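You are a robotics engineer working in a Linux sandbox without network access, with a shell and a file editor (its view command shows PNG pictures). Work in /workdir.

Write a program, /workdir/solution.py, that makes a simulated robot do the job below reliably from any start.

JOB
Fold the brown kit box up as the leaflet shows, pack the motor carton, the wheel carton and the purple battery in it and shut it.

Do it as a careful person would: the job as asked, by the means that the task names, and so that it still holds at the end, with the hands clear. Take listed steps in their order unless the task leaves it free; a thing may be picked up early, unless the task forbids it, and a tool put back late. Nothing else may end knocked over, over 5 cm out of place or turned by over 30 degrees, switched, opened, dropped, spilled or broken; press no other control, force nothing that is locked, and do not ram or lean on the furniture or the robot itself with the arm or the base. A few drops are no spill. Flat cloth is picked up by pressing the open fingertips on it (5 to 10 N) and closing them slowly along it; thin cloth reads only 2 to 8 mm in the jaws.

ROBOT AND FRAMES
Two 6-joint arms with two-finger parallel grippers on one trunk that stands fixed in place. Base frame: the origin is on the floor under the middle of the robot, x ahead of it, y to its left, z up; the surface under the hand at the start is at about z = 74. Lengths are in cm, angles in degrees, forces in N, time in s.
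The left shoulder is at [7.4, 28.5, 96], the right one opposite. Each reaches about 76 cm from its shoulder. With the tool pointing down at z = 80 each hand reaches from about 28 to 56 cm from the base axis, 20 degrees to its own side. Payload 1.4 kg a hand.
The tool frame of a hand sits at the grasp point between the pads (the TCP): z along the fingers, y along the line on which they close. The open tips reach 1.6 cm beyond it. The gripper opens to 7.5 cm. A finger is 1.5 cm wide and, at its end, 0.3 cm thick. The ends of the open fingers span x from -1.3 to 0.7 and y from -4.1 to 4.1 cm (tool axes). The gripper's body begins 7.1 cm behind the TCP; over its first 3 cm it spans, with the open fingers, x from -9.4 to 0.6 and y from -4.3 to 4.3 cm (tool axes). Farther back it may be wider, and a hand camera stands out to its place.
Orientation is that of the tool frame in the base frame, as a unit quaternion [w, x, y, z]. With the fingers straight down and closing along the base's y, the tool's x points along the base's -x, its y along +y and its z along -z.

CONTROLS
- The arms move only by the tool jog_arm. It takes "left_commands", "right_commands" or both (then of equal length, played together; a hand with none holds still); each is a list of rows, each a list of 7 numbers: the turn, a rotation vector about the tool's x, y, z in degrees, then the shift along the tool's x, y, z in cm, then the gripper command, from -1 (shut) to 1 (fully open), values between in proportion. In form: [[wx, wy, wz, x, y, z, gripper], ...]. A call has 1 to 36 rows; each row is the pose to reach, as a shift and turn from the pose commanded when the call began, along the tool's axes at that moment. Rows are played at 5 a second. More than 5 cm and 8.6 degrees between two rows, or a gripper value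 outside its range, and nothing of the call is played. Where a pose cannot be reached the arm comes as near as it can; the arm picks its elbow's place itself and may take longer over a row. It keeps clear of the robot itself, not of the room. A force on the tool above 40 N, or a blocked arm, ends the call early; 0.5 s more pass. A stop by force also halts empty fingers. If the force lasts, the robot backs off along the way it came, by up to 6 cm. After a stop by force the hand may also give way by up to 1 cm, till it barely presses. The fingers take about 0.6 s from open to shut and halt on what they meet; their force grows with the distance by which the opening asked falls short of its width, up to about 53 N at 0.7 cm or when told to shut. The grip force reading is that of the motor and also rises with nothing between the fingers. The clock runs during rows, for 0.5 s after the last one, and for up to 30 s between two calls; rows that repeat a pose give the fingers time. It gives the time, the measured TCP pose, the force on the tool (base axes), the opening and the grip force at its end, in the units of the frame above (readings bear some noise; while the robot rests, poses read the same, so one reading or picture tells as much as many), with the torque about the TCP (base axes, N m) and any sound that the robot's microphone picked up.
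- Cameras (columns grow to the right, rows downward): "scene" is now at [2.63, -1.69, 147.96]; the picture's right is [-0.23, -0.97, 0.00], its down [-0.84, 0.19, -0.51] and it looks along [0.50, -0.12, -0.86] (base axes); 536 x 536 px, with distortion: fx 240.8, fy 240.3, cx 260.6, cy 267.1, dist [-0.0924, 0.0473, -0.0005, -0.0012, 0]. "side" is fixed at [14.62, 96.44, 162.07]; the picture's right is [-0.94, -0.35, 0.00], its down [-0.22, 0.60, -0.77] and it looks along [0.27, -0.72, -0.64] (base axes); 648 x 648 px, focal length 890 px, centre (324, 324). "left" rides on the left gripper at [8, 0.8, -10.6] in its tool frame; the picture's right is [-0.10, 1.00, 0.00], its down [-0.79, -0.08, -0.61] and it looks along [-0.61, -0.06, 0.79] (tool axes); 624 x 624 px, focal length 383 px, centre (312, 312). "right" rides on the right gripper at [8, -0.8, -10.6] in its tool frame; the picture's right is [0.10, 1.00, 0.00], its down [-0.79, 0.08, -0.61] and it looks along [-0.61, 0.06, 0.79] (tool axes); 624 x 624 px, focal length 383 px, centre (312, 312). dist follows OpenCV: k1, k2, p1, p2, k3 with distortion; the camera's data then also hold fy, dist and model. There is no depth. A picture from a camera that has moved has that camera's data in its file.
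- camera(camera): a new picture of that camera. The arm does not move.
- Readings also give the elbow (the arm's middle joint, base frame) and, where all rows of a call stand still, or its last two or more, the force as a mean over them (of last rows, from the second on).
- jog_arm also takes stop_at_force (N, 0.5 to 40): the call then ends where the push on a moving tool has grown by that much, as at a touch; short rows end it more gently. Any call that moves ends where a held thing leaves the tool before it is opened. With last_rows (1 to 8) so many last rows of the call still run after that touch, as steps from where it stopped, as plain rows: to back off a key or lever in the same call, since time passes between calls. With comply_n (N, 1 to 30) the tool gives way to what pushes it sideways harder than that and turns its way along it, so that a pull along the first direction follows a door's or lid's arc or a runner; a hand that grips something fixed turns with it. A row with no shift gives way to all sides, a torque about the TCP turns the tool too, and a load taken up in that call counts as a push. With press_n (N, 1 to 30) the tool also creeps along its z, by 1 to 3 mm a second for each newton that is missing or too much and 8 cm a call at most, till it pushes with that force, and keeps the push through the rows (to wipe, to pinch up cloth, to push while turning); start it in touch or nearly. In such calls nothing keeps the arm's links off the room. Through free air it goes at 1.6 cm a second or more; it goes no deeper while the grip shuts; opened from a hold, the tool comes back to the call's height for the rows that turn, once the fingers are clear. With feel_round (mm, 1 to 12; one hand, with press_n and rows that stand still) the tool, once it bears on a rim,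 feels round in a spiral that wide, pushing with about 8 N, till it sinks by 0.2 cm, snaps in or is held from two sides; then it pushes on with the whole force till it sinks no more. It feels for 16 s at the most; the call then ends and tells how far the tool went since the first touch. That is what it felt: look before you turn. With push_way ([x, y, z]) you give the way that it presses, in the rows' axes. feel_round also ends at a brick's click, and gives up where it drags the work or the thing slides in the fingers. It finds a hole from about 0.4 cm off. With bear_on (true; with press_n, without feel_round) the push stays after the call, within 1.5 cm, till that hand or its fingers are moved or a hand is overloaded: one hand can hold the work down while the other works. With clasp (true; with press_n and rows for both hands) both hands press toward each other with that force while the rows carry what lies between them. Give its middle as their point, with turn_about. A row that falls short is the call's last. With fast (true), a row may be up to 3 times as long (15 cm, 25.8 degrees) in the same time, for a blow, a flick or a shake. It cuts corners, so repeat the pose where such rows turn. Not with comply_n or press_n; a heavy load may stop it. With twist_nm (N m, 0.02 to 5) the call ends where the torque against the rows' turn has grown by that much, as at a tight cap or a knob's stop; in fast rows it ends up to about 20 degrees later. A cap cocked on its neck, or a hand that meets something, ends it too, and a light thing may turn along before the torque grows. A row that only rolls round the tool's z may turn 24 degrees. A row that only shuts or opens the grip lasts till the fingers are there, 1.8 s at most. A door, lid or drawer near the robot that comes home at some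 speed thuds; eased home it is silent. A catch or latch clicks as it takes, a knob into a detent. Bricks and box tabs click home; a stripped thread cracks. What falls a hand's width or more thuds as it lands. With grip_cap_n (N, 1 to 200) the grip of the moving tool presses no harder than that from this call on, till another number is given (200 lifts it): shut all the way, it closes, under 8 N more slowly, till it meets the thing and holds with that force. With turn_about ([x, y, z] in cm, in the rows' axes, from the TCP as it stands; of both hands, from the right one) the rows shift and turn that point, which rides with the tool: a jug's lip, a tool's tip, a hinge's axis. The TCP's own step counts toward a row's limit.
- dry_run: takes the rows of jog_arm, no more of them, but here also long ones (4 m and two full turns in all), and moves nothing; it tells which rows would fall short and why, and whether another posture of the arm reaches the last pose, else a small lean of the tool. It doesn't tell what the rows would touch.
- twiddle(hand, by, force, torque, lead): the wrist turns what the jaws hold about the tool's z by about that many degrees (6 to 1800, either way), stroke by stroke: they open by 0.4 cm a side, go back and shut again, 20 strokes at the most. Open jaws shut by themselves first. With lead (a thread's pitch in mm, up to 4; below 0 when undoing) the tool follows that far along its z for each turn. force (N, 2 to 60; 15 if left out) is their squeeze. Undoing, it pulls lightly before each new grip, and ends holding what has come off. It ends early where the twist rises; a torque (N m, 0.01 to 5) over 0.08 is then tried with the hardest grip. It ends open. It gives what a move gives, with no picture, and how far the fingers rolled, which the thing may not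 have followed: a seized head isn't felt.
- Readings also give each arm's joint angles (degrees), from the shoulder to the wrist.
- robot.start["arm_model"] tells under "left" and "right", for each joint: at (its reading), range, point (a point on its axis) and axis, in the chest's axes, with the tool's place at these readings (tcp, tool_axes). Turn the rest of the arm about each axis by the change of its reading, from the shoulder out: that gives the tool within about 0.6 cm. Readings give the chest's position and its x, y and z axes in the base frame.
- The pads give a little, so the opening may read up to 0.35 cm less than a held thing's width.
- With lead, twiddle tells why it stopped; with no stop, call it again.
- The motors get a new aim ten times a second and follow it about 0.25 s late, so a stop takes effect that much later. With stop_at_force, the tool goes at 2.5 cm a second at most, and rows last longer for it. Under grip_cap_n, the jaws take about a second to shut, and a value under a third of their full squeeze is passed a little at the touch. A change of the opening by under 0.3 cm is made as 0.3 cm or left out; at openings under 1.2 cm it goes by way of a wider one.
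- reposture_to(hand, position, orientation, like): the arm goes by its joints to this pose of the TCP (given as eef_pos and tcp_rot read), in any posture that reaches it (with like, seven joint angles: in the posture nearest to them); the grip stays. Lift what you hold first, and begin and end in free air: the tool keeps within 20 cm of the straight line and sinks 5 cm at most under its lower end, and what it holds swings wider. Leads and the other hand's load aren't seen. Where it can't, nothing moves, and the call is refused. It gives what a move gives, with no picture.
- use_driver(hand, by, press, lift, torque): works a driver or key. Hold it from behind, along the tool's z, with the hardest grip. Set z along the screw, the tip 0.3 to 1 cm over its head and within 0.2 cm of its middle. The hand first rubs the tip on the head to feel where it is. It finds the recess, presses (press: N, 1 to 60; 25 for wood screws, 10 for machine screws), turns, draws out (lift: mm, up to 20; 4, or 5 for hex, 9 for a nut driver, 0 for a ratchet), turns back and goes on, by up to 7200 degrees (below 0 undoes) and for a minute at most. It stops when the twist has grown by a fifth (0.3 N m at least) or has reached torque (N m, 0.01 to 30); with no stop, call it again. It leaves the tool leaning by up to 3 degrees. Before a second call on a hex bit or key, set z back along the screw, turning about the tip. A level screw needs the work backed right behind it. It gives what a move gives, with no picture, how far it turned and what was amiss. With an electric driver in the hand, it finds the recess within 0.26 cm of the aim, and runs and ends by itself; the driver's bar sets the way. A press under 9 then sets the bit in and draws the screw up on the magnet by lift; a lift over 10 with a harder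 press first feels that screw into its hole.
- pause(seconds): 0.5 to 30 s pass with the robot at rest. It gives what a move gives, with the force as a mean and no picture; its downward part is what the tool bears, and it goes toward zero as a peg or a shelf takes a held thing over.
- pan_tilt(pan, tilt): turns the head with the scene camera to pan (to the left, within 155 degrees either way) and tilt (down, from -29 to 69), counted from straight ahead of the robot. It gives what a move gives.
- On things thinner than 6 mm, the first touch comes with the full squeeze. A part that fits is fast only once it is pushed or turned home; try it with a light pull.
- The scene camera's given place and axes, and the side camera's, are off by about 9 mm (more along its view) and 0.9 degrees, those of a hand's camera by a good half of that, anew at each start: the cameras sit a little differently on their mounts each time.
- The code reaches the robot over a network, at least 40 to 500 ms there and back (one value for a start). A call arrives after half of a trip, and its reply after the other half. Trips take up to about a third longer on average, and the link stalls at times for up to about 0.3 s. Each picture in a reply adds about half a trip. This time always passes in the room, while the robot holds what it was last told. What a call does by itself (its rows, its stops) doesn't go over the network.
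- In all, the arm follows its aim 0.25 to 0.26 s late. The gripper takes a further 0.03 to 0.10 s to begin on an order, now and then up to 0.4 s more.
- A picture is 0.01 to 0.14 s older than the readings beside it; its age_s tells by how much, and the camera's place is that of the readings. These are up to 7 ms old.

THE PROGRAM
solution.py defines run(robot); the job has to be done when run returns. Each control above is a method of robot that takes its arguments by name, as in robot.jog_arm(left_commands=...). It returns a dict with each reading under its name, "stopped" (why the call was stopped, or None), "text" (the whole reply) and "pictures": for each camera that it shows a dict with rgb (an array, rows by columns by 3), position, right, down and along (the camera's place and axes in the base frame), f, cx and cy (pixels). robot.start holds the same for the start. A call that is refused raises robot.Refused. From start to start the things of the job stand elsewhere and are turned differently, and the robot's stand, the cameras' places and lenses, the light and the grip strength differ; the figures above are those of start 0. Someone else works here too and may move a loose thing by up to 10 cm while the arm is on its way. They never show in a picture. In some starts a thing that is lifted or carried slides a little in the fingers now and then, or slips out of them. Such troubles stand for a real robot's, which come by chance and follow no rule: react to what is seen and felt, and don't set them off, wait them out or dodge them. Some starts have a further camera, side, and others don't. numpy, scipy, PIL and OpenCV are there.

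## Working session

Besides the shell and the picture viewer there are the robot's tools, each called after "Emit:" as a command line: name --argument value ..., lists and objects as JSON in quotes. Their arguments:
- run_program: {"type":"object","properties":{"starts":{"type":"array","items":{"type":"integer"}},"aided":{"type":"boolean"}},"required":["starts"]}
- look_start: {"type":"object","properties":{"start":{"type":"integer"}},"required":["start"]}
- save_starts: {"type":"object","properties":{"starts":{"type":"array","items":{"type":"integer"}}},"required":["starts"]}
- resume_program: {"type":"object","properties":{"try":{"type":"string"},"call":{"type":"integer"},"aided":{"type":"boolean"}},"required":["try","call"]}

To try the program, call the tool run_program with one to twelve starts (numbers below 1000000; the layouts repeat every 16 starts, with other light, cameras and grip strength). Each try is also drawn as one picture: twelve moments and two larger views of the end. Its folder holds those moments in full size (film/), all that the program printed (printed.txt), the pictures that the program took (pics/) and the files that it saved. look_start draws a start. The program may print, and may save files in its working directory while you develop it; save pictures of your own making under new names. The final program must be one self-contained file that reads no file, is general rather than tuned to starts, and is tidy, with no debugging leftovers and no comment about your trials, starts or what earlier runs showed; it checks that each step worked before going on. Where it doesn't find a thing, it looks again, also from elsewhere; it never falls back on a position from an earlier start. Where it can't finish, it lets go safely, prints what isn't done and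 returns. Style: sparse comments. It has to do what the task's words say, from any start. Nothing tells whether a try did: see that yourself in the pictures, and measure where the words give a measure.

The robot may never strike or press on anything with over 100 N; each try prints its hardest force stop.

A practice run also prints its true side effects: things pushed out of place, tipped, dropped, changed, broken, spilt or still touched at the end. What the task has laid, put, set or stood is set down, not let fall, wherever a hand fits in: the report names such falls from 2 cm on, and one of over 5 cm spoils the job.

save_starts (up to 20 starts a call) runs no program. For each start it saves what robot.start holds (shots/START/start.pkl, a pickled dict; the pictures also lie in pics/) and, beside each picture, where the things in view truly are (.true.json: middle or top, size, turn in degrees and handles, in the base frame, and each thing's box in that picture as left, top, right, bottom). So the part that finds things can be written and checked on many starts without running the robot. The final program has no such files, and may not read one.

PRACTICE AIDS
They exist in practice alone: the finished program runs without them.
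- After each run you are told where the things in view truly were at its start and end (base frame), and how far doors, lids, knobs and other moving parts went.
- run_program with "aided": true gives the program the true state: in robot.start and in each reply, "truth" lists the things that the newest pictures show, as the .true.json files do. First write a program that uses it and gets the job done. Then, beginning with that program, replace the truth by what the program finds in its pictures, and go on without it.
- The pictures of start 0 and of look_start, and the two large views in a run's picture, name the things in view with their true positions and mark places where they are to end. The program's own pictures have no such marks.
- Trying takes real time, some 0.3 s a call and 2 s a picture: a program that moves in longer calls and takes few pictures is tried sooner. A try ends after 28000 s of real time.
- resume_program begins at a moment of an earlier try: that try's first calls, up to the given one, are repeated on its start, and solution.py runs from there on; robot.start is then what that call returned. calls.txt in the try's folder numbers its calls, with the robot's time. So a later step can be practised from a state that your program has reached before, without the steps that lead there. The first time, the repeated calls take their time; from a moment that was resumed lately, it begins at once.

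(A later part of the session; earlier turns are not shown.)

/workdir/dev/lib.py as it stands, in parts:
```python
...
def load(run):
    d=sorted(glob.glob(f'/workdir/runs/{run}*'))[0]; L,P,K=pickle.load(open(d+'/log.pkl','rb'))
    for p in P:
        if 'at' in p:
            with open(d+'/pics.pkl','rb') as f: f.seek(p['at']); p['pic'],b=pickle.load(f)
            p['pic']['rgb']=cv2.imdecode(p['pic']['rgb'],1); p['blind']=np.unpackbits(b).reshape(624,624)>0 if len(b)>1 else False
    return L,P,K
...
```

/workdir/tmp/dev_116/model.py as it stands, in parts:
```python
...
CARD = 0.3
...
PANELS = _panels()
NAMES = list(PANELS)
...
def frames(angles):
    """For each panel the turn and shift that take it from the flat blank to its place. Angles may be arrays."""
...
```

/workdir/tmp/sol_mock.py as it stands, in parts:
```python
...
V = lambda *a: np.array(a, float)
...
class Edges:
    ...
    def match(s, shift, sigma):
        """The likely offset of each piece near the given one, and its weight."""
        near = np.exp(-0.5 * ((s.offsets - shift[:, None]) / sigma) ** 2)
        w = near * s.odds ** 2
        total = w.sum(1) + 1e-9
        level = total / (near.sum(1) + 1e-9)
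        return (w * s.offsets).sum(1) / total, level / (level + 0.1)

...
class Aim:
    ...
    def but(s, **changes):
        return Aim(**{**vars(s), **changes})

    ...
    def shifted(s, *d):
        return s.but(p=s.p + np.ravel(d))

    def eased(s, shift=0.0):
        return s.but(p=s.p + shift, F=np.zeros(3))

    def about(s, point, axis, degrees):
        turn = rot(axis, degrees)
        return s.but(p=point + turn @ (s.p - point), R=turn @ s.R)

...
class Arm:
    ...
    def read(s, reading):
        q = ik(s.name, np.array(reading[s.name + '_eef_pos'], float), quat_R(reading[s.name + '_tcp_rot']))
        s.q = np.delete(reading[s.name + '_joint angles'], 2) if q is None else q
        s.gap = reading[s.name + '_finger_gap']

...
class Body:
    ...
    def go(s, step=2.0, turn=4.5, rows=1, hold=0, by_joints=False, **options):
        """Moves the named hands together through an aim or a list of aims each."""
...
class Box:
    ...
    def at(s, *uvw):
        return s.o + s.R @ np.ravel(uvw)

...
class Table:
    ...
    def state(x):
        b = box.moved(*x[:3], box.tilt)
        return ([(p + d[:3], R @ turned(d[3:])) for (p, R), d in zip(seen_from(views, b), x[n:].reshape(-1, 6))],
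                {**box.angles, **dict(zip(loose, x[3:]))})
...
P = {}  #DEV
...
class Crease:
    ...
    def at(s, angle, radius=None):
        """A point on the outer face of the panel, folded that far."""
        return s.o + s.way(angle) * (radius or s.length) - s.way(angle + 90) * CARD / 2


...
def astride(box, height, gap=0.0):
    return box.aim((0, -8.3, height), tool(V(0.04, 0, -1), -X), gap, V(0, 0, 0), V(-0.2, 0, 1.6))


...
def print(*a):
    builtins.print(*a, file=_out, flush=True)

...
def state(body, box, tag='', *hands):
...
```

```bash
cd /workdir; for r in 145_start*; do :; done; for d in runs/145_start* runs/138_start*; do echo "== $d"; awk '/^## /{on=($3=="roll"||$3=="lock")} on' $d/out.txt | grep -v 'look q' | sed 's/: box [^|]*|/:/; s/ LS [0-9]*//; s/ RS [0-9]*//; s/ LFE [0-9]*//; s/ RFE [0-9]*//; s/ LBE -\?[0-9]*//; s/ RBE -\?[0-9]*//; s/| right//; s/ [0-9]*s\]/]/' | cut -c1-130 | head -24; done | head -260
```

```text
== runs/145_start42
## 193 roll front
   !! 197 stopped in row 23 (right hand): the held thing left the tool; the commanded pose is now the measured one
[199] low: FW 90 WT 98 IW 58 BW 3 | r 0.3,-7.3,1.1 e 0.3,0.1,0.6 F -0,0,-7 g 2.6/5
[200] shut: FW 90 WT 70 IW 110 BW 3 | r 0.4,-8.3,1.1 e 0.4,0.0,0.6 F -0,1,-3 g 0.9/40
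[201] seat: FW 90 WT 70 IW 109 BW 3 | r 0.6,-8.2,0.6 e 0.6,0.1,0.1 F -1,-0,-13 g 1.0/10
[203] shut: FW 90 WT 78 IW 103 BW 3 | r 0.3,-8.4,2.4 e 0.3,-0.1,-0.6 F -0,-0,2 g 0.9/38
   !! 204 heard: click, click
[204] seat: FW 90 WT 84 IW 96 BW 3 | r 0.3,-8.4,0.5 e 0.3,-0.1,0.0 F -0,0,-14 g 1.0/0
== runs/145_start48
## 209 roll front
   !! 213 stopped in row 17 (right hand): the held thing left the tool; the commanded pose is now the measured one
[215] low: FW 90 WT 98 IW 53 BW 4 | r 0.7,-7.1,1.5 e 0.7,0.3,1.0 F -0,0,-8 g 2.8/2
[216] low: FW 90 WT 98 IW 54 BW 4 | r 0.6,-6.8,0.5 e 0.6,0.3,-0.0 F -0,-0,-13 g 3.1/0
[217] shut: FW 90 WT 71 IW 109 BW 4 | r 0.6,-8.1,0.3 e 0.6,0.2,-0.2 F -1,-0,-1 g 0.8/53
[218] seat: FW 90 WT 74 IW 106 BW 4 | r 0.6,-8.0,0.5 e 0.6,0.3,0.0 F -1,-1,-14 g 0.9/23
[220] shut: FW 90 WT 77 IW 103 BW 4 | r 0.4,-8.3,2.7 e 0.4,0.0,-0.3 F -1,0,-1 g 0.9/41
   !! 221 heard: click, click
   !! 221 stopped in row 7 (right hand): the force on the tool passed its limit at 40 N (the readings are from after the stop); th
roll front: stopped in row 7 (right hand): the force on the tool passed its limit at 40 N (the readings are from after the stop); 
## 232 roll front
[236] low: FW 89 WT 84 IW 96 BW 4 | r 0.0,-7.1,0.3 e 0.0,0.3,-0.2 F 0,-0,-4 g 2.8/3
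[237] shut: FW 90 WT 84 IW 97 BW 4 | r 0.2,-8.2,0.3 e 0.2,0.1,-0.2 F 0,0,0 g 0.8/53
[238] seat: FW 90 WT 84 IW 96 BW 4 | r 0.3,-8.1,0.6 e 0.3,0.2,0.1 F -0,-0,-14 g 0.9/24
== runs/145_start51
## 188 roll front
   !! 193 stopped in row 4 (right hand): the held thing left the tool; the commanded pose is now the measured one
[194] low: FW 90 WT 98 IW 59 | r 0.3,-7.2,0.6 e 0.3,0.2,0.1 F -0,-0,-4 g 2.7/2
[195] shut: FW 90 WT 71 IW 109 | r 0.5,-8.3,0.8 e 0.5,0.0,0.3 F -0,0,-2 g 0.8/41
[196] seat: FW 90 WT 79 IW 102 | r 0.2,-8.2,0.4 e 0.2,0.1,-0.1 F -0,-0,-13 g 0.9/31
[198] shut: FW 90 WT 80 IW 101 | r 0.1,-8.4,2.6 e 0.1,-0.1,-0.4 F -0,0,0 g 0.9/52
   !! 199 heard: click, click
[199] seat: FW 90 WT 84 IW 96 | r -0.1,-8.4,0.1 e -0.1,-0.1,-0.4 F -0,-0,-13 g 0.8/53
== runs/145_start53
## 220 roll front
[225] low: FW 90 WT 98 IW 58 | r 0.5,-6.8,0.9 e 0.5,0.6,0.4 F -1,-1,-5 g 2.7/1
[226] shut: FW 90 WT 71 IW 109 | r 0.7,-8.0,0.9 e 0.7,0.3,0.4 F -1,-0,0 g 0.9/56
[227] seat: FW 90 WT 72 IW 108 | r 0.3,-7.8,0.4 e 0.3,0.5,-0.1 F 0,-0,-14 g 0.9/56
[229] shut: FW 90 WT 77 IW 103 | r -0.2,-8.4,2.4 e -0.2,-0.1,-0.6 F -0,-0,2 g 0.9/54
   !! 230 heard: click, click
[230] seat: FW 90 WT 81 IW 98 | r 0.2,-8.0,0.3 e 0.2,0.3,-0.2 F 0,-0,-14 g 1.0/12
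== runs/145_start57
## 220 roll front
[225] low: FW 90 WT 98 IW 59 | r 0.3,-7.2,0.8 e 0.3,0.2,0.3 F -0,0,-8 g 2.7/2
[226] shut: FW 90 WT 71 IW 109 | r 0.4,-8.3,0.8 e 0.4,-0.0,0.3 F -0,1,-3 g 0.9/48
[227] seat: FW 90 WT 72 IW 108 | r 0.4,-8.2,0.8 e 0.4,0.1,0.3 F -0,-0,-13 g 0.9/59
[229] shut: FW 90 WT 77 IW 103 | r 0.1,-8.6,2.6 e 0.1,-0.3,-0.4 F -0,0,2 g 0.9/60
   !! 230 heard: click, click
[230] seat: FW 90 WT 82 IW 99 | r 0.0,-8.7,0.7 e 0.0,-0.4,0.2 F 0,0,-14 g 0.8/60
== runs/145_start61
## 204 roll front
   !! 209 stopped in row 4 (right hand): the held thing left the tool; the commanded pose is now the measured one
[210] low: FW 90 WT 98 IW 59 BW 3 | r 0.4,-7.1,0.8 e 0.4,0.3,0.3 F -0,-0,-6 g 2.7/2
[211] shut: FW 90 WT 71 IW 109 BW 3 | r 0.6,-8.1,0.7 e 0.6,0.2,0.2 F -1,0,-1 g 0.8/53
   !! 212 heard: click, click
[212] seat: FW 90 WT 80 IW 100 BW 3 | r 0.3,-8.1,0.4 e 0.3,0.2,-0.1 F -1,-0,-13 g 0.9/32
== runs/145_start62
## 227 roll front
[232] low: FW 90 WT 97 IW 58 BW 4 | r 0.4,-6.9,0.4 e 0.4,0.5,-0.1 F -1,-0,-5 g 2.8/1
[233] shut: FW 90 WT 71 IW 109 BW 4 | r 0.5,-8.2,0.4 e 0.5,0.1,-0.1 F -1,-0,0 g 0.9/55
[234] seat: FW 90 WT 72 IW 108 BW 4 | r 0.4,-8.1,0.5 e 0.4,0.2,0.0 F -0,-0,-14 g 0.9/55
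[236] shut: FW 90 WT 78 IW 102 BW 4 | r 0.1,-8.6,2.7 e 0.1,-0.3,-0.3 F -0,0,1 g 0.9/55
   !! 237 heard: click, click
[237] seat: FW 90 WT 81 IW 100 BW 4 | r 0.0,-8.4,1.4 e 0.0,-0.1,0.9 F 0,1,-16 g 0.9/55
== runs/145_start63
## 230 roll front
[235] low: FW 89 WT 98 IW 57 BW 6 | r 0.3,-7.3,1.2 e 0.3,0.1,0.7 F -1,1,-7 g 2.7/2
[236] low: FW 89 WT 97 IW 57 BW 6 | r 0.3,-7.2,0.2 e 0.3,-0.0,-0.3 F -1,-0,-10 g 3.3/0
[237] shut: FW 90 WT 70 IW 110 BW 6 | r 0.4,-8.3,0.3 e 0.4,0.0,-0.2 F -0,0,-2 g 0.8/45
[238] seat: FW 90 WT 70 IW 110 BW 5 | r 0.3,-8.1,0.4 e 0.3,0.2,-0.1 F -0,-1,-11 g 0.9/25
[240] shut: FW 90 WT 76 IW 104 BW 6 | r 0.2,-8.4,2.4 e 0.2,-0.1,-0.6 F -0,0,-0 g 0.9/37
   !! 241 heard: click, click
[241] seat: FW 90 WT 82 IW 99 BW 5 | r 0.2,-8.2,0.2 e 0.2,0.1,-0.3 F -1,-0,-14 g 0.8/58
== runs/145_start68
## 196 roll front
   !! 200 stopped in row 17 (right hand): the held thing left the tool; the commanded pose is now the measured one
[202] low: FW 90 WT 98 IW 56 BW 4 | r 0.3,-7.1,1.1 e 0.3,0.3,0.6 F -0,-0,-5 g 2.8/2
[203] shut: FW 90 WT 69 IW 111 BW 4 | r 0.4,-8.2,1.1 e 0.4,0.1,0.6 F -1,-0,-2 g 0.8/55
[204] seat: FW 90 WT 71 IW 109 BW 4 | r 0.6,-8.0,0.9 e 0.6,0.3,0.4 F -1,-0,-15 g 0.9/18
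[206] shut: FW 90 WT 77 IW 103 BW 4 | r 0.3,-8.3,2.4 e 0.3,-0.0,-0.6 F -1,-0,0 g 0.9/55
   !! 207 heard: click, click
[207] seat: FW 90 WT 82 IW 99 BW 4 | r 0.1,-8.2,1.3 e 0.1,0.1,0.8 F -0,0,-17 g 0.9/30
== runs/145_start70
## 225 roll front
[230] low: FW 89 WT 97 IW 60 | r 0.7,-7.1,0.7 e 0.7,0.3,0.2 F -1,-1,-4 g 2.8/2
[231] shut: FW 90 WT 70 IW 108 | r 0.8,-8.2,0.6 e 0.8,0.1,0.1 F -1,-0,1 g 1.1/50
[232] seat: FW 90 WT 70 IW 109 | r 0.6,-8.1,0.8 e 0.6,0.2,0.3 F -1,-1,-12 g 1.1/4
[234] shut: FW 90 WT 70 IW 109 | r 0.3,-8.6,2.9 e 0.3,-0.3,-0.1 F -0,1,0 g 1.0/54
[235] seat: FW 90 WT 70 IW 109 | r 0.1,-8.4,0.5 e 0.1,-0.1,0.0 F -0,-0,-13 g 1.1/10
[237] shut: FW 90 WT 70 IW 109 | r 0.4,-8.7,2.6 e 0.4,-0.4,-0.4 F -0,1,-0 g 1.0/55
[238] seat: FW 90 WT 69 IW 109 | r 0.3,-8.5,0.6 e 0.3,-0.2,0.1 F -0,0,-13 g 1.1/10
[240] shut: FW 90 WT 70 IW 110 | r 0.4,-8.9,2.9 e 0.4,-0.6,-0.1 F -0,1,0 g 0.9/55
[241] seat: FW 90 WT 70 IW 109 | r 0.4,-8.7,1.1 e 0.4,-0.4,0.6 F -0,0,-14 g 1.1/13
   !! 242 stopped in row 3 (right hand): the force on the tool passed its limit at 40 N (the readings are from after the stop); th
roll front: stopped in row 3 (right hand): the force on the tool passed its limit at 40 N (the readings are from after the stop); 
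## 253 roll front
[257] low: FW 90 WT 70 IW 108 | r -0.1,-7.4,0.5 e -0.1,-0.0,-0.0 F 0,0,-7 g 2.9/0
[258] shut: FW 90 WT 71 IW 109 | r -0.1,-8.6,0.6 e -0.1,-0.3,0.1 F -0,-0,3 g 0.9/55
[259] seat: FW 90 WT 70 IW 109 | r -0.0,-8.3,0.8 e -0.0,0.0,0.3 F -0,-0,-12 g 1.0/14
[261] shut: FW 90 WT 70 IW 109 | r 0.5,-8.5,3.2 e 0.5,-0.2,0.2 F -0,1,-0 g 0.9/45
[262] seat: FW 90 WT 70 IW 109 | r 0.0,-8.3,0.6 e 0.0,0.0,0.1 F -0,-0,-13 g 1.0/11
[264] shut: FW 90 WT 70 IW 109 | r 0.3,-8.5,3.0 e 0.3,-0.2,-0.0 F -0,0,0 g 0.9/45
[265] seat: FW 90 WT 70 IW 105 | r 0.2,-8.2,2.2 e 0.2,0.1,1.7 F 0,1,-17 g 1.1/21
[267] shut: FW 90 WT 70 IW 109 | r 0.2,-8.7,3.0 e 0.2,-0.4,0.0 F -0,0,0 g 0.9/55
[268] seat: FW 90 WT 76 IW 104 | r -0.1,-8.6,0.6 e -0.1,-0.3,0.1 F 0,0,-16 g 1.0/7
[270] shut: FW 90 WT 78 IW 103 | r 0.4,-8.8,2.8 e 0.4,-0.5,-0.2 F -0,1,-2 g 0.9/54
   !! 271 heard: click, click
== runs/145_start71
## 195 roll front
   !! 200 stopped in row 4 (right hand): the held thing left the tool; the commanded pose is now the measured one
[201] low: FW 90 WT 98 IW 58 | r 0.4,-7.3,0.8 e 0.4,0.1,0.3 F -1,-0,-5 g 2.7/3
[202] shut: FW 90 WT 69 IW 111 | r 0.5,-8.2,0.9 e 0.5,0.1,0.4 F -1,0,-2 g 0.9/31
[203] seat: FW 90 WT 76 IW 103 | r 0.6,-8.1,0.4 e 0.6,0.2,-0.1 F -1,-0,-13 g 1.0/13
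[205] shut: FW 90 WT 78 IW 102 | r 0.3,-8.3,2.7 e 0.3,-0.0,-0.3 F -1,0,-1 g 0.8/58
[206] seat: FW 90 WT 78 IW 102 | r 0.3,-8.1,2.9 e 0.3,0.2,2.4 F 1,1,-21 g 0.9/58
   !! 207 stopped in row 2 (right hand): the force on the tool passed its limit at 40 N (the readings are from after the stop); th
roll front: stopped in row 2 (right hand): the force on the tool passed its limit at 40 N (the readings are from after the stop); 
## 217 lock front
[220] shut: WT 78 IW 102 LLW 4 | r -0.1,-8.2,3.2 e -0.1,0.1,-0.0 F -0,-0,1 g 0.9/60
   !! 221 heard: click, click
[221] seat: LLW 4 | r -0.5,-8.4,0.3 e -0.5,-0.1,-0.2 F 0,-0,-14 g 1.1/8
== runs/145_start82
## 210 roll front
   !! 215 stopped in row 5 (right hand): the held thing left the tool; the commanded pose is now the measured one
[216] low: FW 89 WT 97 IW 60 | r 0.3,-7.2,0.6 e 0.3,0.2,0.1 F -0,-0,-4 g 2.8/1
[217] shut: FW 90 WT 70 IW 108 | r 0.4,-8.2,0.3 e 0.4,0.1,-0.2 F -0,0,-1 g 1.1/52
[218] seat: FW 90 WT 70 IW 109 | r 0.5,-8.2,0.6 e 0.5,0.1,0.1 F -1,-1,-11 g 1.2/5
[220] shut: FW 90 WT 70 IW 108 | r 0.2,-8.5,2.5 e 0.2,-0.2,-0.5 F -0,-0,2 g 1.0/58
[221] seat: FW 90 WT 70 IW 109 | r 0.1,-8.5,2.5 e 0.1,-0.2,2.0 F 1,1,-17 g 1.0/54
   !! 222 stopped in row 2 (right hand): the force on the tool passed its limit at 40 N (the readings are from after the stop); th
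roll front: stopped in row 2 (right hand): the force on the tool passed its limit at 40 N (the readings are from after the stop); 
## 249 roll front
[253] low: FW 90 WT 70 IW 108 | r -0.3,-7.3,0.3 e -0.3,0.1,-0.2 F 0,-0,-4 g 2.9/0
[254] shut: FW 90 WT 71 IW 109 | r -0.2,-8.8,0.2 e -0.2,-0.5,-0.3 F 0,0,3 g 0.9/48
[255] seat: FW 90 WT 70 IW 109 | r -0.1,-8.6,0.6 e -0.1,-0.3,0.1 F 0,0,-15 g 1.1/13
[257] shut: FW 90 WT 70 IW 109 | r -0.1,-8.8,2.5 e -0.1,-0.5,-0.5 F -0,0,3 g 0.9/59
[258] seat: FW 90 WT 70 IW 109 | r -0.1,-8.7,0.6 e -0.1,-0.4,0.1 F -0,0,-13 g 1.1/9
[260] shut: FW 90 WT 70 IW 109 | r 0.0,-8.8,2.5 e 0.0,-0.5,-0.5 F -1,-0,4 g 1.0/58
[261] seat: FW 90 WT 70 IW 109 | r 0.0,-8.7,0.6 e 0.0,-0.4,0.1 F 0,1,-17 g 1.1/9
[263] shut: FW 90 WT 70 IW 109 | r 0.0,-8.8,2.8 e 0.0,-0.5,-0.2 F -0,0,2 g 0.9/60
[264] seat: FW 90 WT 70 IW 109 | r -0.1,-8.8,0.6 e -0.1,-0.5,0.1 F -0,0,-12 g 1.1/10
[266] shut: FW 90 WT 69 IW 111 | r 0.1,-8.9,2.7 e 0.1,-0.6,-0.3 F -0,1,0 g 0.9/59
[267] seat: FW 89 WT 73 IW 99 | r 0.3,-8.8,3.2 e 0.3,-0.5,2.7 F 1,2,-21 g 1.2/17
   !! 268 stopped in row 4 (right hand): the force on the tool passed its limit at 40 N (the readings are from after the stop); th
roll front: stopped in row 4 (right hand): the force on the tool passed its limit at 40 N (the readings are from after the stop); 
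## 336 roll front
== runs/138_start36
## 209 roll front
   !! 214 stopped in row 5 (right hand): the held thing left the tool; the commanded pose is now the measured one
[215] low: FW 90 WT 98 IW 58 BW 3 | r -0.1,-7.2,1.0 e -0.1,0.2,0.5 F 0,-0,-4 g 2.7/1
[216] shut: FW 90 WT 70 IW 110 BW 3 | r 0.2,-8.2,0.9 e 0.2,0.1,0.4 F -0,0,-3 g 0.9/29
[217] seat: FW 90 WT 72 IW 109 BW 3 | r 0.2,-8.2,0.4 e 0.2,0.1,-0.1 F -0,-0,-13 g 0.8/55
[219] shut: FW 90 WT 77 IW 104 BW 3 | r 0.2,-8.4,2.6 e 0.2,-0.1,-0.4 F -0,-0,1 g 0.9/47
   !! 220 heard: click, click
[220] seat: FW 90 WT 81 IW 99 BW 3 | r 0.1,-8.3,0.8 e 0.1,-0.0,0.3 F -0,0,-14 g 0.9/30
== runs/138_start39
## 193 roll front
[198] low: FW 90 WT 98 IW 59 BW 3 | r 0.4,-7.2,1.0 e 0.4,0.2,0.5 F -0,0,-6 g 2.6/2
[199] shut: FW 90 WT 70 IW 110 BW 3 | r 0.6,-8.1,1.1 e 0.6,0.2,0.6 F -1,0,-2 g 0.8/60
[200] seat: FW 90 WT 71 IW 110 BW 4 | r 0.4,-8.1,0.8 e 0.4,0.2,0.3 F -1,-0,-13 g 0.9/25
[202] shut: FW 90 WT 77 IW 103 BW 4 | r 0.2,-8.3,2.9 e 0.2,-0.0,-0.1 F -0,0,-0 g 0.9/38
   !! 203 heard: click, click
[203] seat: FW 90 WT 85 IW 96 BW 4 | r 0.2,-8.3,0.5 e 0.2,0.0,-0.0 F -0,-0,-13 g 1.0/0
== runs/138_start40
## 308 roll front
[313] low: FW 88 WT 94 IW 62 BW 3 | r 0.7,-7.3,1.0 e 0.7,0.1,0.5 F -0,1,-5 g 2.8/0
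[314] shut: FW 90 WT 70 IW 110 BW 3 | r 0.7,-8.2,1.0 e 0.7,0.1,0.5 F -1,0,-2 g 0.8/58
[315] seat: FW 90 WT 72 IW 109 BW 3 | r 0.5,-8.3,0.5 e 0.5,0.0,0.0 F -1,-0,-14 g 0.9/23
[317] shut: FW 90 WT 76 IW 104 BW 3 | r 0.3,-8.5,2.4 e 0.3,-0.2,-0.6 F -1,-0,1 g 0.8/47
   !! 318 heard: click, click
[318] seat: FW 90 WT 81 IW 100 BW 3 | r 0.1,-8.4,1.3 e 0.1,-0.1,0.8 F 0,0,-16 g 0.9/30
== runs/138_start41
## 227 roll front
[232] low: FW 90 WT 98 IW 56 | r 0.5,-7.1,1.1 e 0.5,0.3,0.6 F -1,0,-8 g 2.8/2
[233] shut: FW 90 WT 70 IW 110 | r 0.6,-8.1,1.0 e 0.6,0.2,0.5 F -1,0,-1 g 0.9/36
[234] seat: FW 90 WT 73 IW 108 | r 0.5,-8.1,0.7 e 0.5,0.2,0.2 F -0,0,-17 g 0.8/60
[236] shut: FW 90 WT 77 IW 103 | r 0.2,-8.3,2.4 e 0.2,-0.0,-0.6 F -1,-1,3 g 0.9/47
   !! 237 heard: click, click
[237] seat: FW 90 WT 81 IW 99 | r 0.2,-8.4,0.9 e 0.2,-0.1,0.4 F -0,-0,-13 g 0.8/60
== runs/138_start42
== runs/138_start45
## 204 roll front
[209] low: FW 89 WT 97 IW 58 BW 3 | r 0.3,-7.0,1.0 e 0.3,0.4,0.5 F -0,-0,-6 g 2.8/1
[210] shut: FW 90 WT 71 IW 110 BW 3 | r 0.5,-8.1,1.0 e 0.5,0.2,0.5 F -0,0,-3 g 0.8/54
[211] seat: FW 90 WT 72 IW 108 BW 3 | r 0.2,-8.1,0.7 e 0.2,0.2,0.2 F -0,-0,-14 g 0.9/20
[213] shut: FW 90 WT 76 IW 104 BW 3 | r 0.1,-8.3,2.8 e 0.1,0.0,-0.2 F -0,0,-1 g 0.9/53
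   !! 214 heard: click, click
[214] seat: FW 90 WT 81 IW 100 BW 3 | r -0.0,-8.2,1.6 e -0.0,0.1,1.1 F 0,0,-18 g 0.8/54
== runs/138_start46
## 227 roll front
   !! 232 stopped in row 2 (right hand): the held thing left the tool; the commanded pose is now the measured one
[233] low: FW 90 WT 97 IW 60 BW 3 | r 0.1,-7.1,0.2 e 0.1,0.3,-0.3 F -0,-0,-4 g 2.7/7
[234] shut: FW 90 WT 72 IW 109 BW 3 | r 0.2,-8.4,0.3 e 0.2,-0.1,-0.2 F -0,0,-0 g 0.9/55
   !! 235 heard: click, click
[235] seat: FW 90 WT 81 IW 100 BW 3 | r 0.3,-8.2,0.4 e 0.3,0.1,-0.1 F 0,0,-16 g 0.9/55
== runs/138_start47
## 228 roll front
[233] low: FW 90 WT 98 IW 40 | r 0.9,-7.0,2.6 e 0.9,0.4,2.1 F -1,1,-10 g 2.8/2
[234] low: FW 90 WT 98 IW 54 | r 0.5,-6.8,0.2 e 0.5,0.4,-0.3 F -0,-0,-11 g 3.1/0
[235] shut: FW 90 WT 70 IW 110 | r 0.5,-8.2,0.2 e 0.5,0.1,-0.3 F -1,-1,2 g 0.8/42
[236] seat: FW 90 WT 79 IW 101 | r 0.5,-8.1,0.3 e 0.5,0.2,-0.2 F -1,-1,-12 g 0.9/26
   !! 237 heard: click, click
[238] shut: FW 90 WT 81 IW 100 | r 0.4,-8.4,2.9 e 0.4,-0.1,-0.1 F -0,0,1 g 0.9/47
[239] seat: FW 90 WT 87 IW 94 | r -0.1,-8.3,0.1 e -0.1,0.0,-0.4 F -0,-0,-12 g 0.8/58
```

```bash
cd /workdir; sed -n 1,40p dev/model.py; cat > tmp/tabs.py <<'E'
import sys,pickle,zlib,re,glob
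exec(open('dev/lib.py').read())
for run in sys.argv[1:]:
    cps=pickle.load(open(f'runs/{run}/cps.pkl','rb'))
    print(run)
    for l in open(f'runs/{run}/out.txt'):
        m=re.match(r'\[(\d+) \d+s\] (low|shut|seat|t_\w+):',l)
        if 'heard' in l: print('      click')
        if not m: continue
        S=pickle.loads(zlib.decompress(cps[int(m[1])])); T=S['T']
        A={n:T[n]['now'] if n in T and 'now' in T[n] else 0 for n in NAMES[1:]}
        R,t=frames(A)['inner wall']
        h=PANELS['inner wall'][1]
        tip=R@V(0,h[1]-4.75,CARD/2)+t
        print(f"  {m[1]} {m[2]:5} FW {A['front wall']:.1f} WT {A['wall top']:.1f} IW {A['inner wall']:.1f} ears {A['left front ear']:.1f} {A['right front ear']:.1f} sides {A['left side']:.1f} {A['right side']:.1f} tip v {tip[1]:.2f} z {tip[2]:.2f} tilt {T['brown kit box']['tilt']:.1f}", l.split(' F ')[-1].strip())
E
python3 tmp/tabs.py 145_start42 145_start53 145_start63 145_start70 145_start82
```

```text
# The kit box in its own frame: u across, v towards the lid, w up, from the middle of the floor's underside.
CARD = 0.3


def _panels():
    both = lambda half: half + [(-u, v) for u, v in half[::-1]]
    P = {
        'floor': (None, None, both([(9.15, -8.65), (9.15, 8.62)])),
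        'front wall': ('floor', (0, -8.65, 0, -1), both([(9.22, -13.45), (9.22, -8.65)])),
        'wall top': ('front wall', (0, -13.45, 0, -1), both([(8.85, -14.15), (8.85, -13.45)])),
        'inner wall': ('wall top', (0, -14.15, 0, -1), both([(3.2, -18.6), (3.4, -19.0), (6.6, -19.0), (6.8, -18.6), (8.6, -18.6), (8.8, -14.15)])),
        'back wall': ('floor', (0, 8.62, 0, 1), both([(9.15, 8.62), (9.15, 13.5)])),
        'lid': ('back wall', (0, 13.5, 0, 1), both([(8.7, 13.5), (8.7, 29.75)])),
        'lid flap': ('lid', (0, 29.75, 0, 1), both([(8.2, 29.75), (7.0, 33.7)])),
    }
    for name, s in (('left', -1), ('right', 1)):
        m = lambda pts: [(s * u, v) for u, v in pts][::s]
        P[name + ' side'] = ('floor', (s * 9.15, 0, s, 0), m([(9.15, -8.3), (13.95, -8.3), (13.95, 8.33), (9.15, 8.33)]))
        P[name + ' front ear'] = (name + ' side', (0, -8.3, 0, -1), m([(9.4, -14.2), (12.7, -14.2), (13.7, -12.3), (13.7, -8.3), (9.4, -8.3)]))
        P[name + ' back ear'] = (name + ' side', (0, 8.33, 0, 1), m([(9.4, 8.33), (13.7, 8.33), (13.7, 12.0), (12.7, 13.8), (9.4, 13.8)]))
        P[name + ' lid wing'] = ('lid', (s * 8.7, 0, s, 0), m([(8.7, 14.1), (9.8, 14.5), (11.4, 16.15), (12.65, 18.4), (12.65, 27.5), (8.7, 29.0)]))
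    return {n: (p, h, np.array(q, float)) for n, (p, h, q) in P.items()}


PANELS = _panels()
NAMES = list(PANELS)
SLOTS = [np.array([(s * 3.15, -8.25), (s * 3.15, -7.72), (s * 6.85, -7.72), (s * 6.85, -8.25)][::s]) for s in (-1, 1)]


def frames(angles):
    """For each panel the turn and shift that take it from the flat blank to its place. Angles may be arrays."""
    F = {'floor': (np.eye(3), np.zeros(3))}
    for n, (parent, hinge, _) in PANELS.items():
        if parent:
            R, t = F[parent]
            u, v, du, dv = hinge
            at, K = V(u, v, CARD / 2), np.array([[0, 0, -du], [0, 0, -dv], [du, dv, 0]])
            a = np.radians(angles.get(n, 0.0))[..., None, None]
            H = np.eye(3) + np.sin(a) * K + (1 - np.cos(a)) * (K @ K)
145_start42
  199 low   FW 90.4 WT 97.7 IW 58.4 ears 89.9 89.9 sides 90.0 90.1 tip v -6.03 z 0.50 tilt 0.0 -0,0,-7 g 2.6/5
  200 shut  FW 90.0 WT 69.7 IW 110.4 ears 89.6 89.6 sides 89.8 89.4 tip v -8.00 z 0.44 tilt 0.0 -0,1,-3 g 0.9/40
  201 seat  FW 89.8 WT 69.6 IW 108.7 ears 89.6 89.6 sides 89.8 89.4 tip v -7.85 z 0.45 tilt 0.0 -1,-0,-13 g 1.0/10
  203 shut  FW 89.7 WT 77.5 IW 102.8 ears 89.6 89.6 sides 89.8 89.4 tip v -7.99 z 0.36 tilt 0.0 -0,-0,2 g 0.9/38
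      click
  204 seat  FW 89.5 WT 84.3 IW 96.2 ears 89.6 89.6 sides 89.8 89.4 tip v -8.00 z 0.28 tilt 0.0 -0,0,-14 g 1.0/0
145_start53
  225 low   FW 90.4 WT 97.7 IW 58.2 ears 89.9 90.6 sides 90.0 90.4 tip v -6.01 z 0.50 tilt 0.0 -1,-1,-5 g 2.7/1
  226 shut  FW 89.9 WT 71.1 IW 109.1 ears 89.6 89.6 sides 89.9 90.0 tip v -8.00 z 0.43 tilt 0.0 -1,-0,0 g 0.9/56
  227 seat  FW 89.9 WT 71.9 IW 108.4 ears 89.6 89.6 sides 89.9 90.0 tip v -8.01 z 0.42 tilt 0.0 0,-0,-14 g 0.9/56
  229 shut  FW 89.7 WT 77.0 IW 103.3 ears 89.6 89.6 sides 89.8 89.8 tip v -7.99 z 0.36 tilt 0.0 -0,-0,2 g 0.9/54
      click
  230 seat  FW 89.5 WT 81.0 IW 98.1 ears 89.6 89.6 sides 89.7 89.7 tip v -7.89 z 0.32 tilt 0.0 0,-0,-14 g 1.0/12
145_start63
  235 low   FW 89.3 WT 97.5 IW 57.0 ears 89.6 89.6 sides 90.0 90.0 tip v -5.92 z 0.60 tilt 0.0 -1,1,-7 g 2.7/2
  236 low   FW 88.9 WT 97.0 IW 56.6 ears 89.6 89.6 sides 90.0 90.0 tip v -5.85 z 0.66 tilt 0.0 -1,-0,-10 g 3.3/0
  237 shut  FW 90.0 WT 70.0 IW 110.2 ears 89.6 89.6 sides 89.4 88.3 tip v -8.01 z 0.44 tilt 0.0 -0,0,-2 g 0.8/45
  238 seat  FW 90.0 WT 70.5 IW 109.6 ears 89.6 89.6 sides 89.4 88.4 tip v -8.00 z 0.43 tilt 0.0 -0,-1,-11 g 0.9/25
  240 shut  FW 89.8 WT 76.0 IW 104.3 ears 89.6 89.6 sides 89.4 88.6 tip v -8.00 z 0.37 tilt 0.0 -0,0,-0 g 0.9/37
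      click
  241 seat  FW 90.1 WT 81.7 IW 98.9 ears 89.7 89.7 sides 89.4 88.9 tip v -8.01 z 0.30 tilt 0.0 -1,-0,-14 g 0.8/58
145_start70
  230 low   FW 88.8 WT 97.2 IW 59.5 ears 89.5 89.6 sides 90.0 90.1 tip v -6.08 z 0.55 tilt 0.0 -1,-1,-4 g 2.8/2
  231 shut  FW 89.7 WT 69.9 IW 108.5 ears 89.6 89.6 sides 89.9 90.1 tip v -7.86 z 0.45 tilt 0.0 -1,-0,1 g 1.1/50
  232 seat  FW 89.8 WT 69.6 IW 108.8 ears 89.6 89.6 sides 89.9 90.0 tip v -7.86 z 0.45 tilt 0.0 -1,-1,-12 g 1.1/4
  234 shut  FW 89.8 WT 69.8 IW 108.6 ears 89.6 89.6 sides 89.9 90.0 tip v -7.86 z 0.45 tilt 0.0 -0,1,0 g 1.0/54
  235 seat  FW 89.8 WT 69.6 IW 108.9 ears 89.6 89.6 sides 89.9 90.0 tip v -7.87 z 0.45 tilt 0.0 -0,-0,-13 g 1.1/10
  237 shut  FW 89.8 WT 69.7 IW 108.9 ears 89.6 89.6 sides 89.9 90.0 tip v -7.88 z 0.45 tilt 0.0 -0,1,-0 g 1.0/55
  238 seat  FW 89.9 WT 69.4 IW 109.2 ears 89.6 89.6 sides 89.9 90.0 tip v -7.88 z 0.45 tilt 0.0 -0,0,-13 g 1.1/10
  240 shut  FW 89.9 WT 70.1 IW 110.0 ears 89.6 89.6 sides 89.9 90.0 tip v -8.00 z 0.44 tilt 0.0 -0,1,0 g 0.9/55
  241 seat  FW 89.8 WT 69.7 IW 108.6 ears 89.6 89.6 sides 89.9 90.0 tip v -7.85 z 0.45 tilt 0.0 -0,0,-14 g 1.1/13
  257 low   FW 89.7 WT 69.7 IW 108.1 ears 89.6 89.6 sides 89.8 90.0 tip v -7.81 z 0.45 tilt 0.0 0,0,-7 g 2.9/0
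  258 shut  FW 89.9 WT 71.0 IW 109.2 ears 89.6 89.6 sides 89.8 90.0 tip v -8.01 z 0.43 tilt 0.0 -0,-0,3 g 0.9/55
  259 seat  FW 89.8 WT 69.6 IW 108.8 ears 89.6 89.6 sides 89.8 90.0 tip v -7.86 z 0.45 tilt 0.0 -0,-0,-12 g 1.0/14
  261 shut  FW 89.8 WT 69.6 IW 108.9 ears 89.6 89.6 sides 89.8 90.0 tip v -7.87 z 0.45 tilt 0.0 -0,1,-0 g 0.9/45
  262 seat  FW 89.8 WT 69.5 IW 109.0 ears 89.6 89.6 sides 89.8 90.0 tip v -7.87 z 0.45 tilt 0.0 -0,-0,-13 g 1.0/11
  264 shut  FW 89.8 WT 69.5 IW 109.1 ears 89.6 89.6 sides 89.8 90.0 tip v -7.88 z 0.45 tilt 0.0 -0,0,0 g 0.9/45
  265 seat  FW 89.5 WT 70.1 IW 105.2 ears 89.6 89.6 sides 89.7 89.9 tip v -7.61 z 0.46 tilt 0.0 0,1,-17 g 1.1/21
  267 shut  FW 89.8 WT 69.6 IW 108.9 ears 89.6 89.6 sides 89.7 89.9 tip v -7.87 z 0.45 tilt 0.0 -0,0,0 g 0.9/55
  268 seat  FW 89.7 WT 76.4 IW 103.9 ears 89.6 89.6 sides 89.7 89.9 tip v -8.00 z 0.37 tilt 0.0 0,0,-16 g 1.0/7
  270 shut  FW 89.6 WT 77.6 IW 102.7 ears 89.6 89.6 sides 89.6 89.9 tip v -7.99 z 0.35 tilt 0.0 -0,1,-2 g 0.9/54
      click
  271 seat  FW 89.6 WT 80.2 IW 100.2 ears 89.6 89.6 sides 89.6 89.9 tip v -7.99 z 0.32 tilt 0.0 -0,0,-15 g 1.0/8
145_start82
  216 low   FW 89.0 WT 97.4 IW 59.7 ears 89.6 89.6 sides 90.0 90.0 tip v -6.11 z 0.53 tilt 0.0 -0,-0,-4 g 2.8/1
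  217 shut  FW 89.7 WT 69.9 IW 108.4 ears 89.6 89.6 sides 90.0 89.9 tip v -7.85 z 0.45 tilt 0.0 -0,0,-1 g 1.1/52
  218 seat  FW 89.8 WT 69.6 IW 108.7 ears 89.6 89.6 sides 90.0 89.9 tip v -7.85 z 0.45 tilt 0.0 -1,-1,-11 g 1.2/5
  220 shut  FW 89.7 WT 69.9 IW 108.4 ears 89.6 89.6 sides 90.0 89.8 tip v -7.85 z 0.45 tilt 0.0 -0,-0,2 g 1.0/58
  221 seat  FW 89.7 WT 69.8 IW 108.6 ears 89.6 89.6 sides 90.0 89.8 tip v -7.86 z 0.45 tilt 0.0 1,1,-17 g 1.0/54
  253 low   FW 89.7 WT 69.8 IW 107.9 ears 89.6 89.6 sides 89.9 89.1 tip v -7.80 z 0.45 tilt 0.0 0,-0,-4 g 2.9/0
  254 shut  FW 89.8 WT 71.4 IW 108.7 ears 89.6 89.6 sides 89.9 89.1 tip v -8.00 z 0.43 tilt 0.0 0,0,3 g 0.9/48
  255 seat  FW 89.8 WT 69.6 IW 108.7 ears 89.6 89.6 sides 89.9 89.1 tip v -7.85 z 0.45 tilt 0.0 0,0,-15 g 1.1/13
  257 shut  FW 89.8 WT 69.7 IW 108.8 ears 89.6 89.6 sides 89.9 89.1 tip v -7.87 z 0.45 tilt 0.0 -0,0,3 g 0.9/59
  258 seat  FW 89.8 WT 69.5 IW 108.9 ears 89.6 89.6 sides 89.9 89.0 tip v -7.86 z 0.45 tilt 0.0 -0,0,-13 g 1.1/9
  260 shut  FW 89.8 WT 69.7 IW 108.8 ears 89.6 89.6 sides 89.9 89.0 tip v -7.87 z 0.45 tilt 0.0 -1,-0,4 g 1.0/58
  261 seat  FW 89.8 WT 69.5 IW 109.0 ears 89.6 89.6 sides 89.9 89.0 tip v -7.87 z 0.45 tilt 0.0 0,1,-17 g 1.1/9
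  263 shut  FW 89.8 WT 69.6 IW 108.9 ears 89.6 89.6 sides 89.9 89.0 tip v -7.87 z 0.45 tilt 0.0 -0,0,2 g 0.9/60
  264 seat  FW 89.8 WT 69.5 IW 109.1 ears 89.6 89.6 sides 89.9 89.0 tip v -7.88 z 0.45 tilt 0.0 -0,0,-12 g 1.1/10
  266 shut  FW 89.9 WT 69.2 IW 110.8 ears 89.6 89.6 sides 89.9 88.9 tip v -8.00 z 0.45 tilt 0.0 -0,1,0 g 0.9/59
  267 seat  FW 89.2 WT 72.8 IW 99.4 ears 89.6 89.6 sides 89.8 88.8 tip v -7.34 z 0.47 tilt 0.0 1,2,-21 g 1.2/17
  340 low   FW 7.5 WT 74.4 IW 58.5 ears 93.2 88.6 sides 88.7 86.0 tip v -9.85 z 4.50 tilt 0.0 0,5,-6 g 3.8/50
  341 shut  FW 19.9 WT 74.5 IW 0.9 ears 93.1 88.5 sides 88.7 85.9 tip v -12.67 z 7.21 tilt 0.0 2,7,-7 g 0.7/42
  342 seat  FW -0.1 WT 88.3 IW 10.0 ears 93.1 88.5 sides 88.7 85.9 tip v -12.79 z 5.54 tilt 0.0 -1,4,-12 g 1.0/21
  345 shut  FW 19.0 WT 62.6 IW 7.1 ears 93.0 88.4 sides 88.7 85.9 tip v -13.40 z 7.15 tilt 0.0 -0,5,3 g 0.2/59
  361 low   FW 31.1 WT 57.1 IW 33.4 ears 92.9 88.3 sides 88.7 85.9 tip v -10.29 z 7.37 tilt 0.0 1,5,-7 g 3.0/7
  362 shut  FW 79.4 WT 4.0 IW -0.6 ears 92.9 88.3 sides 88.7 85.9 tip v -10.21 z 10.28 tilt 0.0 2,3,-6 g 0.2/59
  363 seat  FW 76.4 WT 7.9 IW 0.7 ears 92.9 88.3 sides 88.7 85.9 tip v -10.26 z 10.24 tilt 0.0 1,2,-17 g 0.4/8
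  378 low   FW 87.8 WT 73.8 IW 83.3 ears 89.5 89.5 sides 89.8 89.0 tip v -6.16 z 0.87 tilt 0.0 -1,-2,1 g 2.8/1
  379 shut  FW 89.1 WT 72.8 IW 99.7 ears 89.6 89.5 sides 89.8 89.0 tip v -7.37 z 0.47 tilt 0.0 -1,-1,3 g 1.5/54
  380 low   FW 87.1 WT 64.8 IW 87.4 ears 89.4 89.4 sides 89.8 89.0 tip v -5.85 z 1.19 tilt 0.0 -1,-2,-8 g 3.3/0
  381 shut  FW 89.3 WT 70.9 IW 103.7 ears 89.6 89.6 sides 89.8 89.0 tip v -7.55 z 0.46 tilt 0.0 -1,-1,3 g 1.4/51
  382 low   FW 87.0 WT 62.1 IW 89.3 ears 89.4 89.4 sides 89.8 88.9 tip v -5.81 z 1.26 tilt 0.0 -0,-1,-12 g 3.3/0
  383 shut  FW 89.5 WT 70.3 IW 106.3 ears 89.6 89.6 sides 89.8 88.9 tip v -7.71 z 0.45 tilt 1.0 -0,0,2 g 1.3/55
  384 seat  FW 89.6 WT 70.0 IW 106.4 ears 89.6 89.6 sides 89.7 88.9 tip v -7.70 z 0.46 tilt 0.0 -0,-1,-11 g 1.4/11
  386 shut  FW 89.6 WT 70.4 IW 107.0 ears 89.6 89.6 sides 89.7 88.8 tip v -7.78 z 0.45 tilt 1.0 -1,-0,7 g 1.2/54
  387 seat  FW 89.6 WT 70.0 IW 106.2 ears 89.6 89.6 sides 89.7 88.8 tip v -7.68 z 0.46 tilt 0.0 1,2,-19 g 1.3/10
  389 shut  FW 89.6 WT 70.4 IW 106.9 ears 89.6 89.6 sides 89.7 88.8 tip v -7.77 z 0.45 tilt 1.0 -1,0,6 g 1.2/59
  390 seat  FW 89.6 WT 69.4 IW 106.4 ears 89.6 89.6 sides 89.7 88.8 tip v -7.65 z 0.47 tilt 0.0 0,1,-12 g 1.3/10
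```

```bash
cd /workdir; cat > dev/e67.py <<'E'
P.update(aided=1)
def rocked(box, height, lean, F=14):
    a = astride(box, height).but(F=-F * Z)
    return a.about(box.at(0, -8.3, (height + 4.8) / 2), box.R @ X, -lean)
def exp(body, box):
    body.go(right=astride(box, 0.5), rows=4, hold=3)
    state(body, box, 'shut', 'right')
    hold = body.arm['left'].aim
    body.go(left=[hold.eased(), hold.eased(V(0, 5, 7))], step=1.5)
    state(body, box, 't_left', 'right')
    for lean in (0, 4, 8, 12, 16, 8, 0):
        body.go(right=rocked(box, 0.5, lean), hold=2)
        state(body, box, f't_{lean}', 'right')
    body.go(right=[astride(box, 0.5), astride(box, 0.5, 3), astride(box, 8, 3)], rows=3)
    state(body, box, 't_end', 'right')
E
cat mk.py; ./mk.py e67 145_start70 230
```

```text
#!/usr/bin/env python3
# mk.py exp.py [run checkpoint]
import sys, base64, zlib, glob, os, pickle
mods=[m for m in ('kin','model','see','body','sight','look','item','job','pack','main','debug') if os.path.exists(f'/workdir/dev/{m}.py')]
s=''.join(open(f'/workdir/dev/{m}.py').read() for m in mods)+'\n\n'+open(f'/workdir/dev/{sys.argv[1]}.py').read()
if len(sys.argv)>2:
    d=sorted(glob.glob(f'/workdir/runs/{sys.argv[2]}*'))[0]; k=sys.argv[3]; raw=open(f'{d}/cp_{k}.pkl','rb').read() if os.path.exists(f'{d}/cp_{k}.pkl') else pickle.load(open(f'{d}/cps.pkl','rb'))[int(k) if k.isdigit() else k]
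    if raw[:1]==b'x': raw=zlib.decompress(raw)
    n=int(d.split('start')[1])
    s+=f'\nSAVED={base64.b64encode(zlib.compress(raw))!r}\nHAS_SIDE={os.path.exists(d+"/pics/000_side.png") or os.path.exists(f"/workdir/shots/{n}/pics/000_side.png")}\n'
    print('resume',os.path.basename(d),pickle.loads(raw)['calls'])
open('/workdir/solution.py','w').write(s)
resume 145_start70 230
```

Emit:
resume_program --try "145_start70" --call 230 --aided true

```text
start 70: the program ran to its end; ended at 625 s after 10 calls; force stops 0; side effects: none; picture: runs/146_start70/film.png
truly, at the start (base frame, cm): brown kit box middle [48.2, 13.8, 74.1], turned 9.0 degrees; motor carton middle [59.6, -24.6, 75.9], turned -139.0 degrees; brown kit box inside top [48.1, 13.9, 74.3], turned 9.0 degrees; wheel carton middle [55.0, -18.7, 75.6], turned -139.0 degrees; purple battery middle [50.3, -12.9, 75.2], turned -144.0 degrees; brown kit box left side middle [36.7, 12.0, 74.1], turned to 0.0 degrees (shut 90.0, open 0.0); brown kit box left front ear middle [38.4, 0.9, 74.1], turned to -0.0 degrees (shut 90.0, open 0.0); brown kit box left back ear middle [35.1, 22.9, 74.1], turned to 0.0 degrees (shut 90.0, open 0.0); brown kit box front wall middle [49.8, 2.8, 74.1], turned to -0.0 degrees (shut 90.0, open 0.0); blue parts tray middle [55.0, -18.7, 74.6], turned -141.0 degrees; brown kit box wall top middle [50.2, 0.1, 74.1], turned to -0.0 degrees (shut 90.0, open 0.0); brown kit box inner wall middle [50.6, -2.6, 74.1], turned to 0.0 degrees (shut 90.0, open 0.0); brown kit box back wall middle [46.5, 24.7, 74.1], turned to -0.0 degrees (shut 90.0, open 0.0); brown kit box left lid wing middle [34.4, 33.9, 74.1], turned to 0.0 degrees (shut 90.0, open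 0.0); brown kit box right side middle [59.6, 15.5, 74.1], turned to 0.0 degrees (shut 90.0, open 0.0); brown kit box right front ear middle [61.3, 4.4, 74.1], turned to -0.0 degrees (shut 90.0, open 0.0)
truly, at the end (base frame, cm): brown kit box middle [43.6, 15.8, 74.2], turned 0.0 degrees; motor carton middle [59.9, -24.8, 75.9], turned -141.0 degrees; brown kit box inside top [43.6, 16.0, 74.3], turned 0.0 degrees; wheel carton middle [55.4, -18.8, 75.6], turned -141.0 degrees; purple battery middle [50.9, -12.8, 75.2], turned -146.0 degrees; brown kit box wall top middle [43.7, 7.5, 79.0], turned to 76.8 degrees (shut 90.0, open 0.0); brown kit box inner wall middle [43.7, 7.9, 76.7], turned to 102.1 degrees (shut 90.0, open 0.0); brown kit box front wall middle [43.7, 7.2, 76.6], turned to 89.6 degrees (shut 90.0, open 0.0); brown kit box left front ear middle [37.4, 7.5, 76.6], turned to 89.6 degrees (shut 90.0, open 0.0); brown kit box right front ear middle [49.9, 7.5, 76.6], turned to 89.6 degrees (shut 90.0, open 0.0); brown kit box back wall middle [43.5, 26.9, 74.2], turned to -0.5 degrees (shut 90.0, open 0.0); brown kit box right back ear middle [52.7, 26.9, 76.6], turned to -0.1 degrees (shut 90.0, open 0.0); brown kit box left back ear middle [33.7, 26.7, 76.6], turned to -14.9 degrees (shut 90.0, open 0.0); brown kit box right side middle [52.8, 15.9, 76.6], turned to 90.0 degrees (shut 90.0, open 0.0); brown kit box left side middle [34.4, 15.8, 76.6], turned to 89.9 degrees (shut 90.0, open 0.0); brown kit box lid middle [43.5, 37.5, 74.1], turned to 0.4 degrees (shut 90.0, open 0.0)
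truly, parts that move: brown kit box left side turns from 90 (shut) to 0 (open) degrees: 0 at the start, 0 to 148.6 on the way, 89.9 at the end; brown kit box left front ear turns from 90 (shut) to 0 (open) degrees: -0 at the start, -29.9 to 171.5 on the way, 89.6 at the end; brown kit box left back ear turns from 90 (shut) to 0 (open) degrees: 0 at the start, -30.4 to 0.1 on the way, -14.9 at the end; brown kit box front wall turns from 90 (shut) to 0 (open) degrees: -0 at the start, -0.1 to 90.6 on the way, 89.6 at the end; brown kit box wall top turns from 90 (shut) to 0 (open) degrees: -0 at the start, -0 to 97.7 on the way, 76.8 at the end; brown kit box inner wall turns from 90 (shut) to 0 (open) degrees: 0 at the start, 0 to 109.5 on the way, 102.1 at the end; brown kit box back wall turns from 90 (shut) to 0 (open) degrees: -0 at the start, -3.2 to 3.7 on the way, -0.5 at the end; brown kit box left lid wing turns from 90 (shut) to 0 (open) degrees: 0 at the start, 0 to 1.4 on the way, 1.2 at the end
```

```bash
cd /workdir; python3 tmp/tabs.py 146_start70; cat runs/146_start70/out.txt | sed 's/.*| r//' | cut -c1-120
```

```text
146_start70
  231 shut  FW 89.8 WT 70.5 IW 109.5 ears 89.6 89.6 sides 89.9 90.1 tip v -7.99 z 0.44 tilt 0.0 -1,0,2 g 1.0/53
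  232 t_left FW 89.9 WT 71.3 IW 108.8 ears 89.6 89.6 sides 89.9 90.1 tip v -8.00 z 0.43 tilt 1.0 -1,0,2 g 1.0/51
  233 t_0   FW 89.9 WT 71.4 IW 108.7 ears 89.6 89.6 sides 89.9 90.1 tip v -8.00 z 0.42 tilt 1.0 -1,0,-13 g 0.9/52
  234 t_4   FW 89.9 WT 71.5 IW 108.6 ears 89.6 89.6 sides 89.9 90.0 tip v -7.99 z 0.42 tilt 0.0 -0,0,-17 g 0.9/50
  235 t_8   FW 89.9 WT 71.5 IW 108.6 ears 89.6 89.6 sides 89.9 90.0 tip v -7.99 z 0.42 tilt 0.0 -0,0,-20 g 0.9/50
  236 t_12  FW 90.5 WT 72.6 IW 107.6 ears 90.0 90.0 sides 89.9 90.0 tip v -8.00 z 0.40 tilt 0.0 -1,-0,-18 g 0.9/51
  237 t_16  FW 90.5 WT 73.7 IW 106.2 ears 90.2 90.2 sides 89.9 90.0 tip v -7.97 z 0.39 tilt 0.0 -1,-0,-16 g 0.9/50
  238 t_8   FW 90.0 WT 74.4 IW 105.9 ears 89.6 89.6 sides 89.9 90.0 tip v -8.00 z 0.39 tilt 0.0 -0,-0,-14 g 0.9/46
  239 t_0   FW 89.8 WT 74.6 IW 105.8 ears 89.6 89.6 sides 89.9 90.0 tip v -8.01 z 0.39 tilt 2.0 -1,-0,-9 g 0.8/46
  240 t_end FW 89.6 WT 76.8 IW 102.1 ears 89.6 89.6 sides 89.9 90.0 tip v -7.88 z 0.37 tilt 0.0 -0,-0,-0 g 3.0/0
 0.7,-8.5,0.6 e 0.7,-0.2,0.1 F -1,0,2 g 1.0/53
 0.6,-8.6,0.6 e 0.6,-0.3,0.1 F -1,0,2 g 1.0/51
 0.6,-8.5,0.8 e 0.6,-0.2,0.3 F -1,0,-13 g 0.9/52
 0.4,-8.2,0.6 e 0.4,0.2,0.1 F -0,0,-17 g 0.9/50
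 0.5,-8.2,0.8 e 0.5,0.4,0.3 F -0,0,-20 g 0.9/50
 0.4,-8.2,0.7 e 0.4,0.5,0.2 F -1,-0,-18 g 0.9/51
 0.4,-8.2,0.9 e 0.4,0.7,0.3 F -1,-0,-16 g 0.9/50
 0.6,-8.5,0.9 e 0.6,0.1,0.3 F -0,-0,-14 g 0.9/46
 0.6,-8.5,0.8 e 0.6,-0.2,0.3 F -1,-0,-9 g 0.8/46
 0.3,-8.0,8.0 e 0.3,0.3,0.0 F -0,-0,-0 g 3.0/0
peak MB 96 cpu 1
```

```bash
cd /workdir; cat > dev/e68.py <<'E'
P.update(aided=1)
def exp(body, box):
    body.go(right=astride(box, 2.5), rows=4, hold=3)
    state(body, box, 'shut', 'right')
    body.go(right=[astride(box, 2.5, 3), astride(box, 6.5, 3), astride(box, 6.5)], rows=3, hold=1)
    state(body, box, 't_up', 'right')
    for F in (0, 8, 16, 24, 28):
        body.go(right=astride(box, 5.1).shifted(0.2 * box.R @ Y).but(F=-F * Z), hold=2)
        state(body, box, f't_{F}', 'right')
    body.go(right=[astride(box, 5.1), astride(box, 8, 0)], rows=3)
    state(body, box, 't_end', 'right')
E
./mk.py e68 145_start70 230
```

```text
resume 145_start70 230
```

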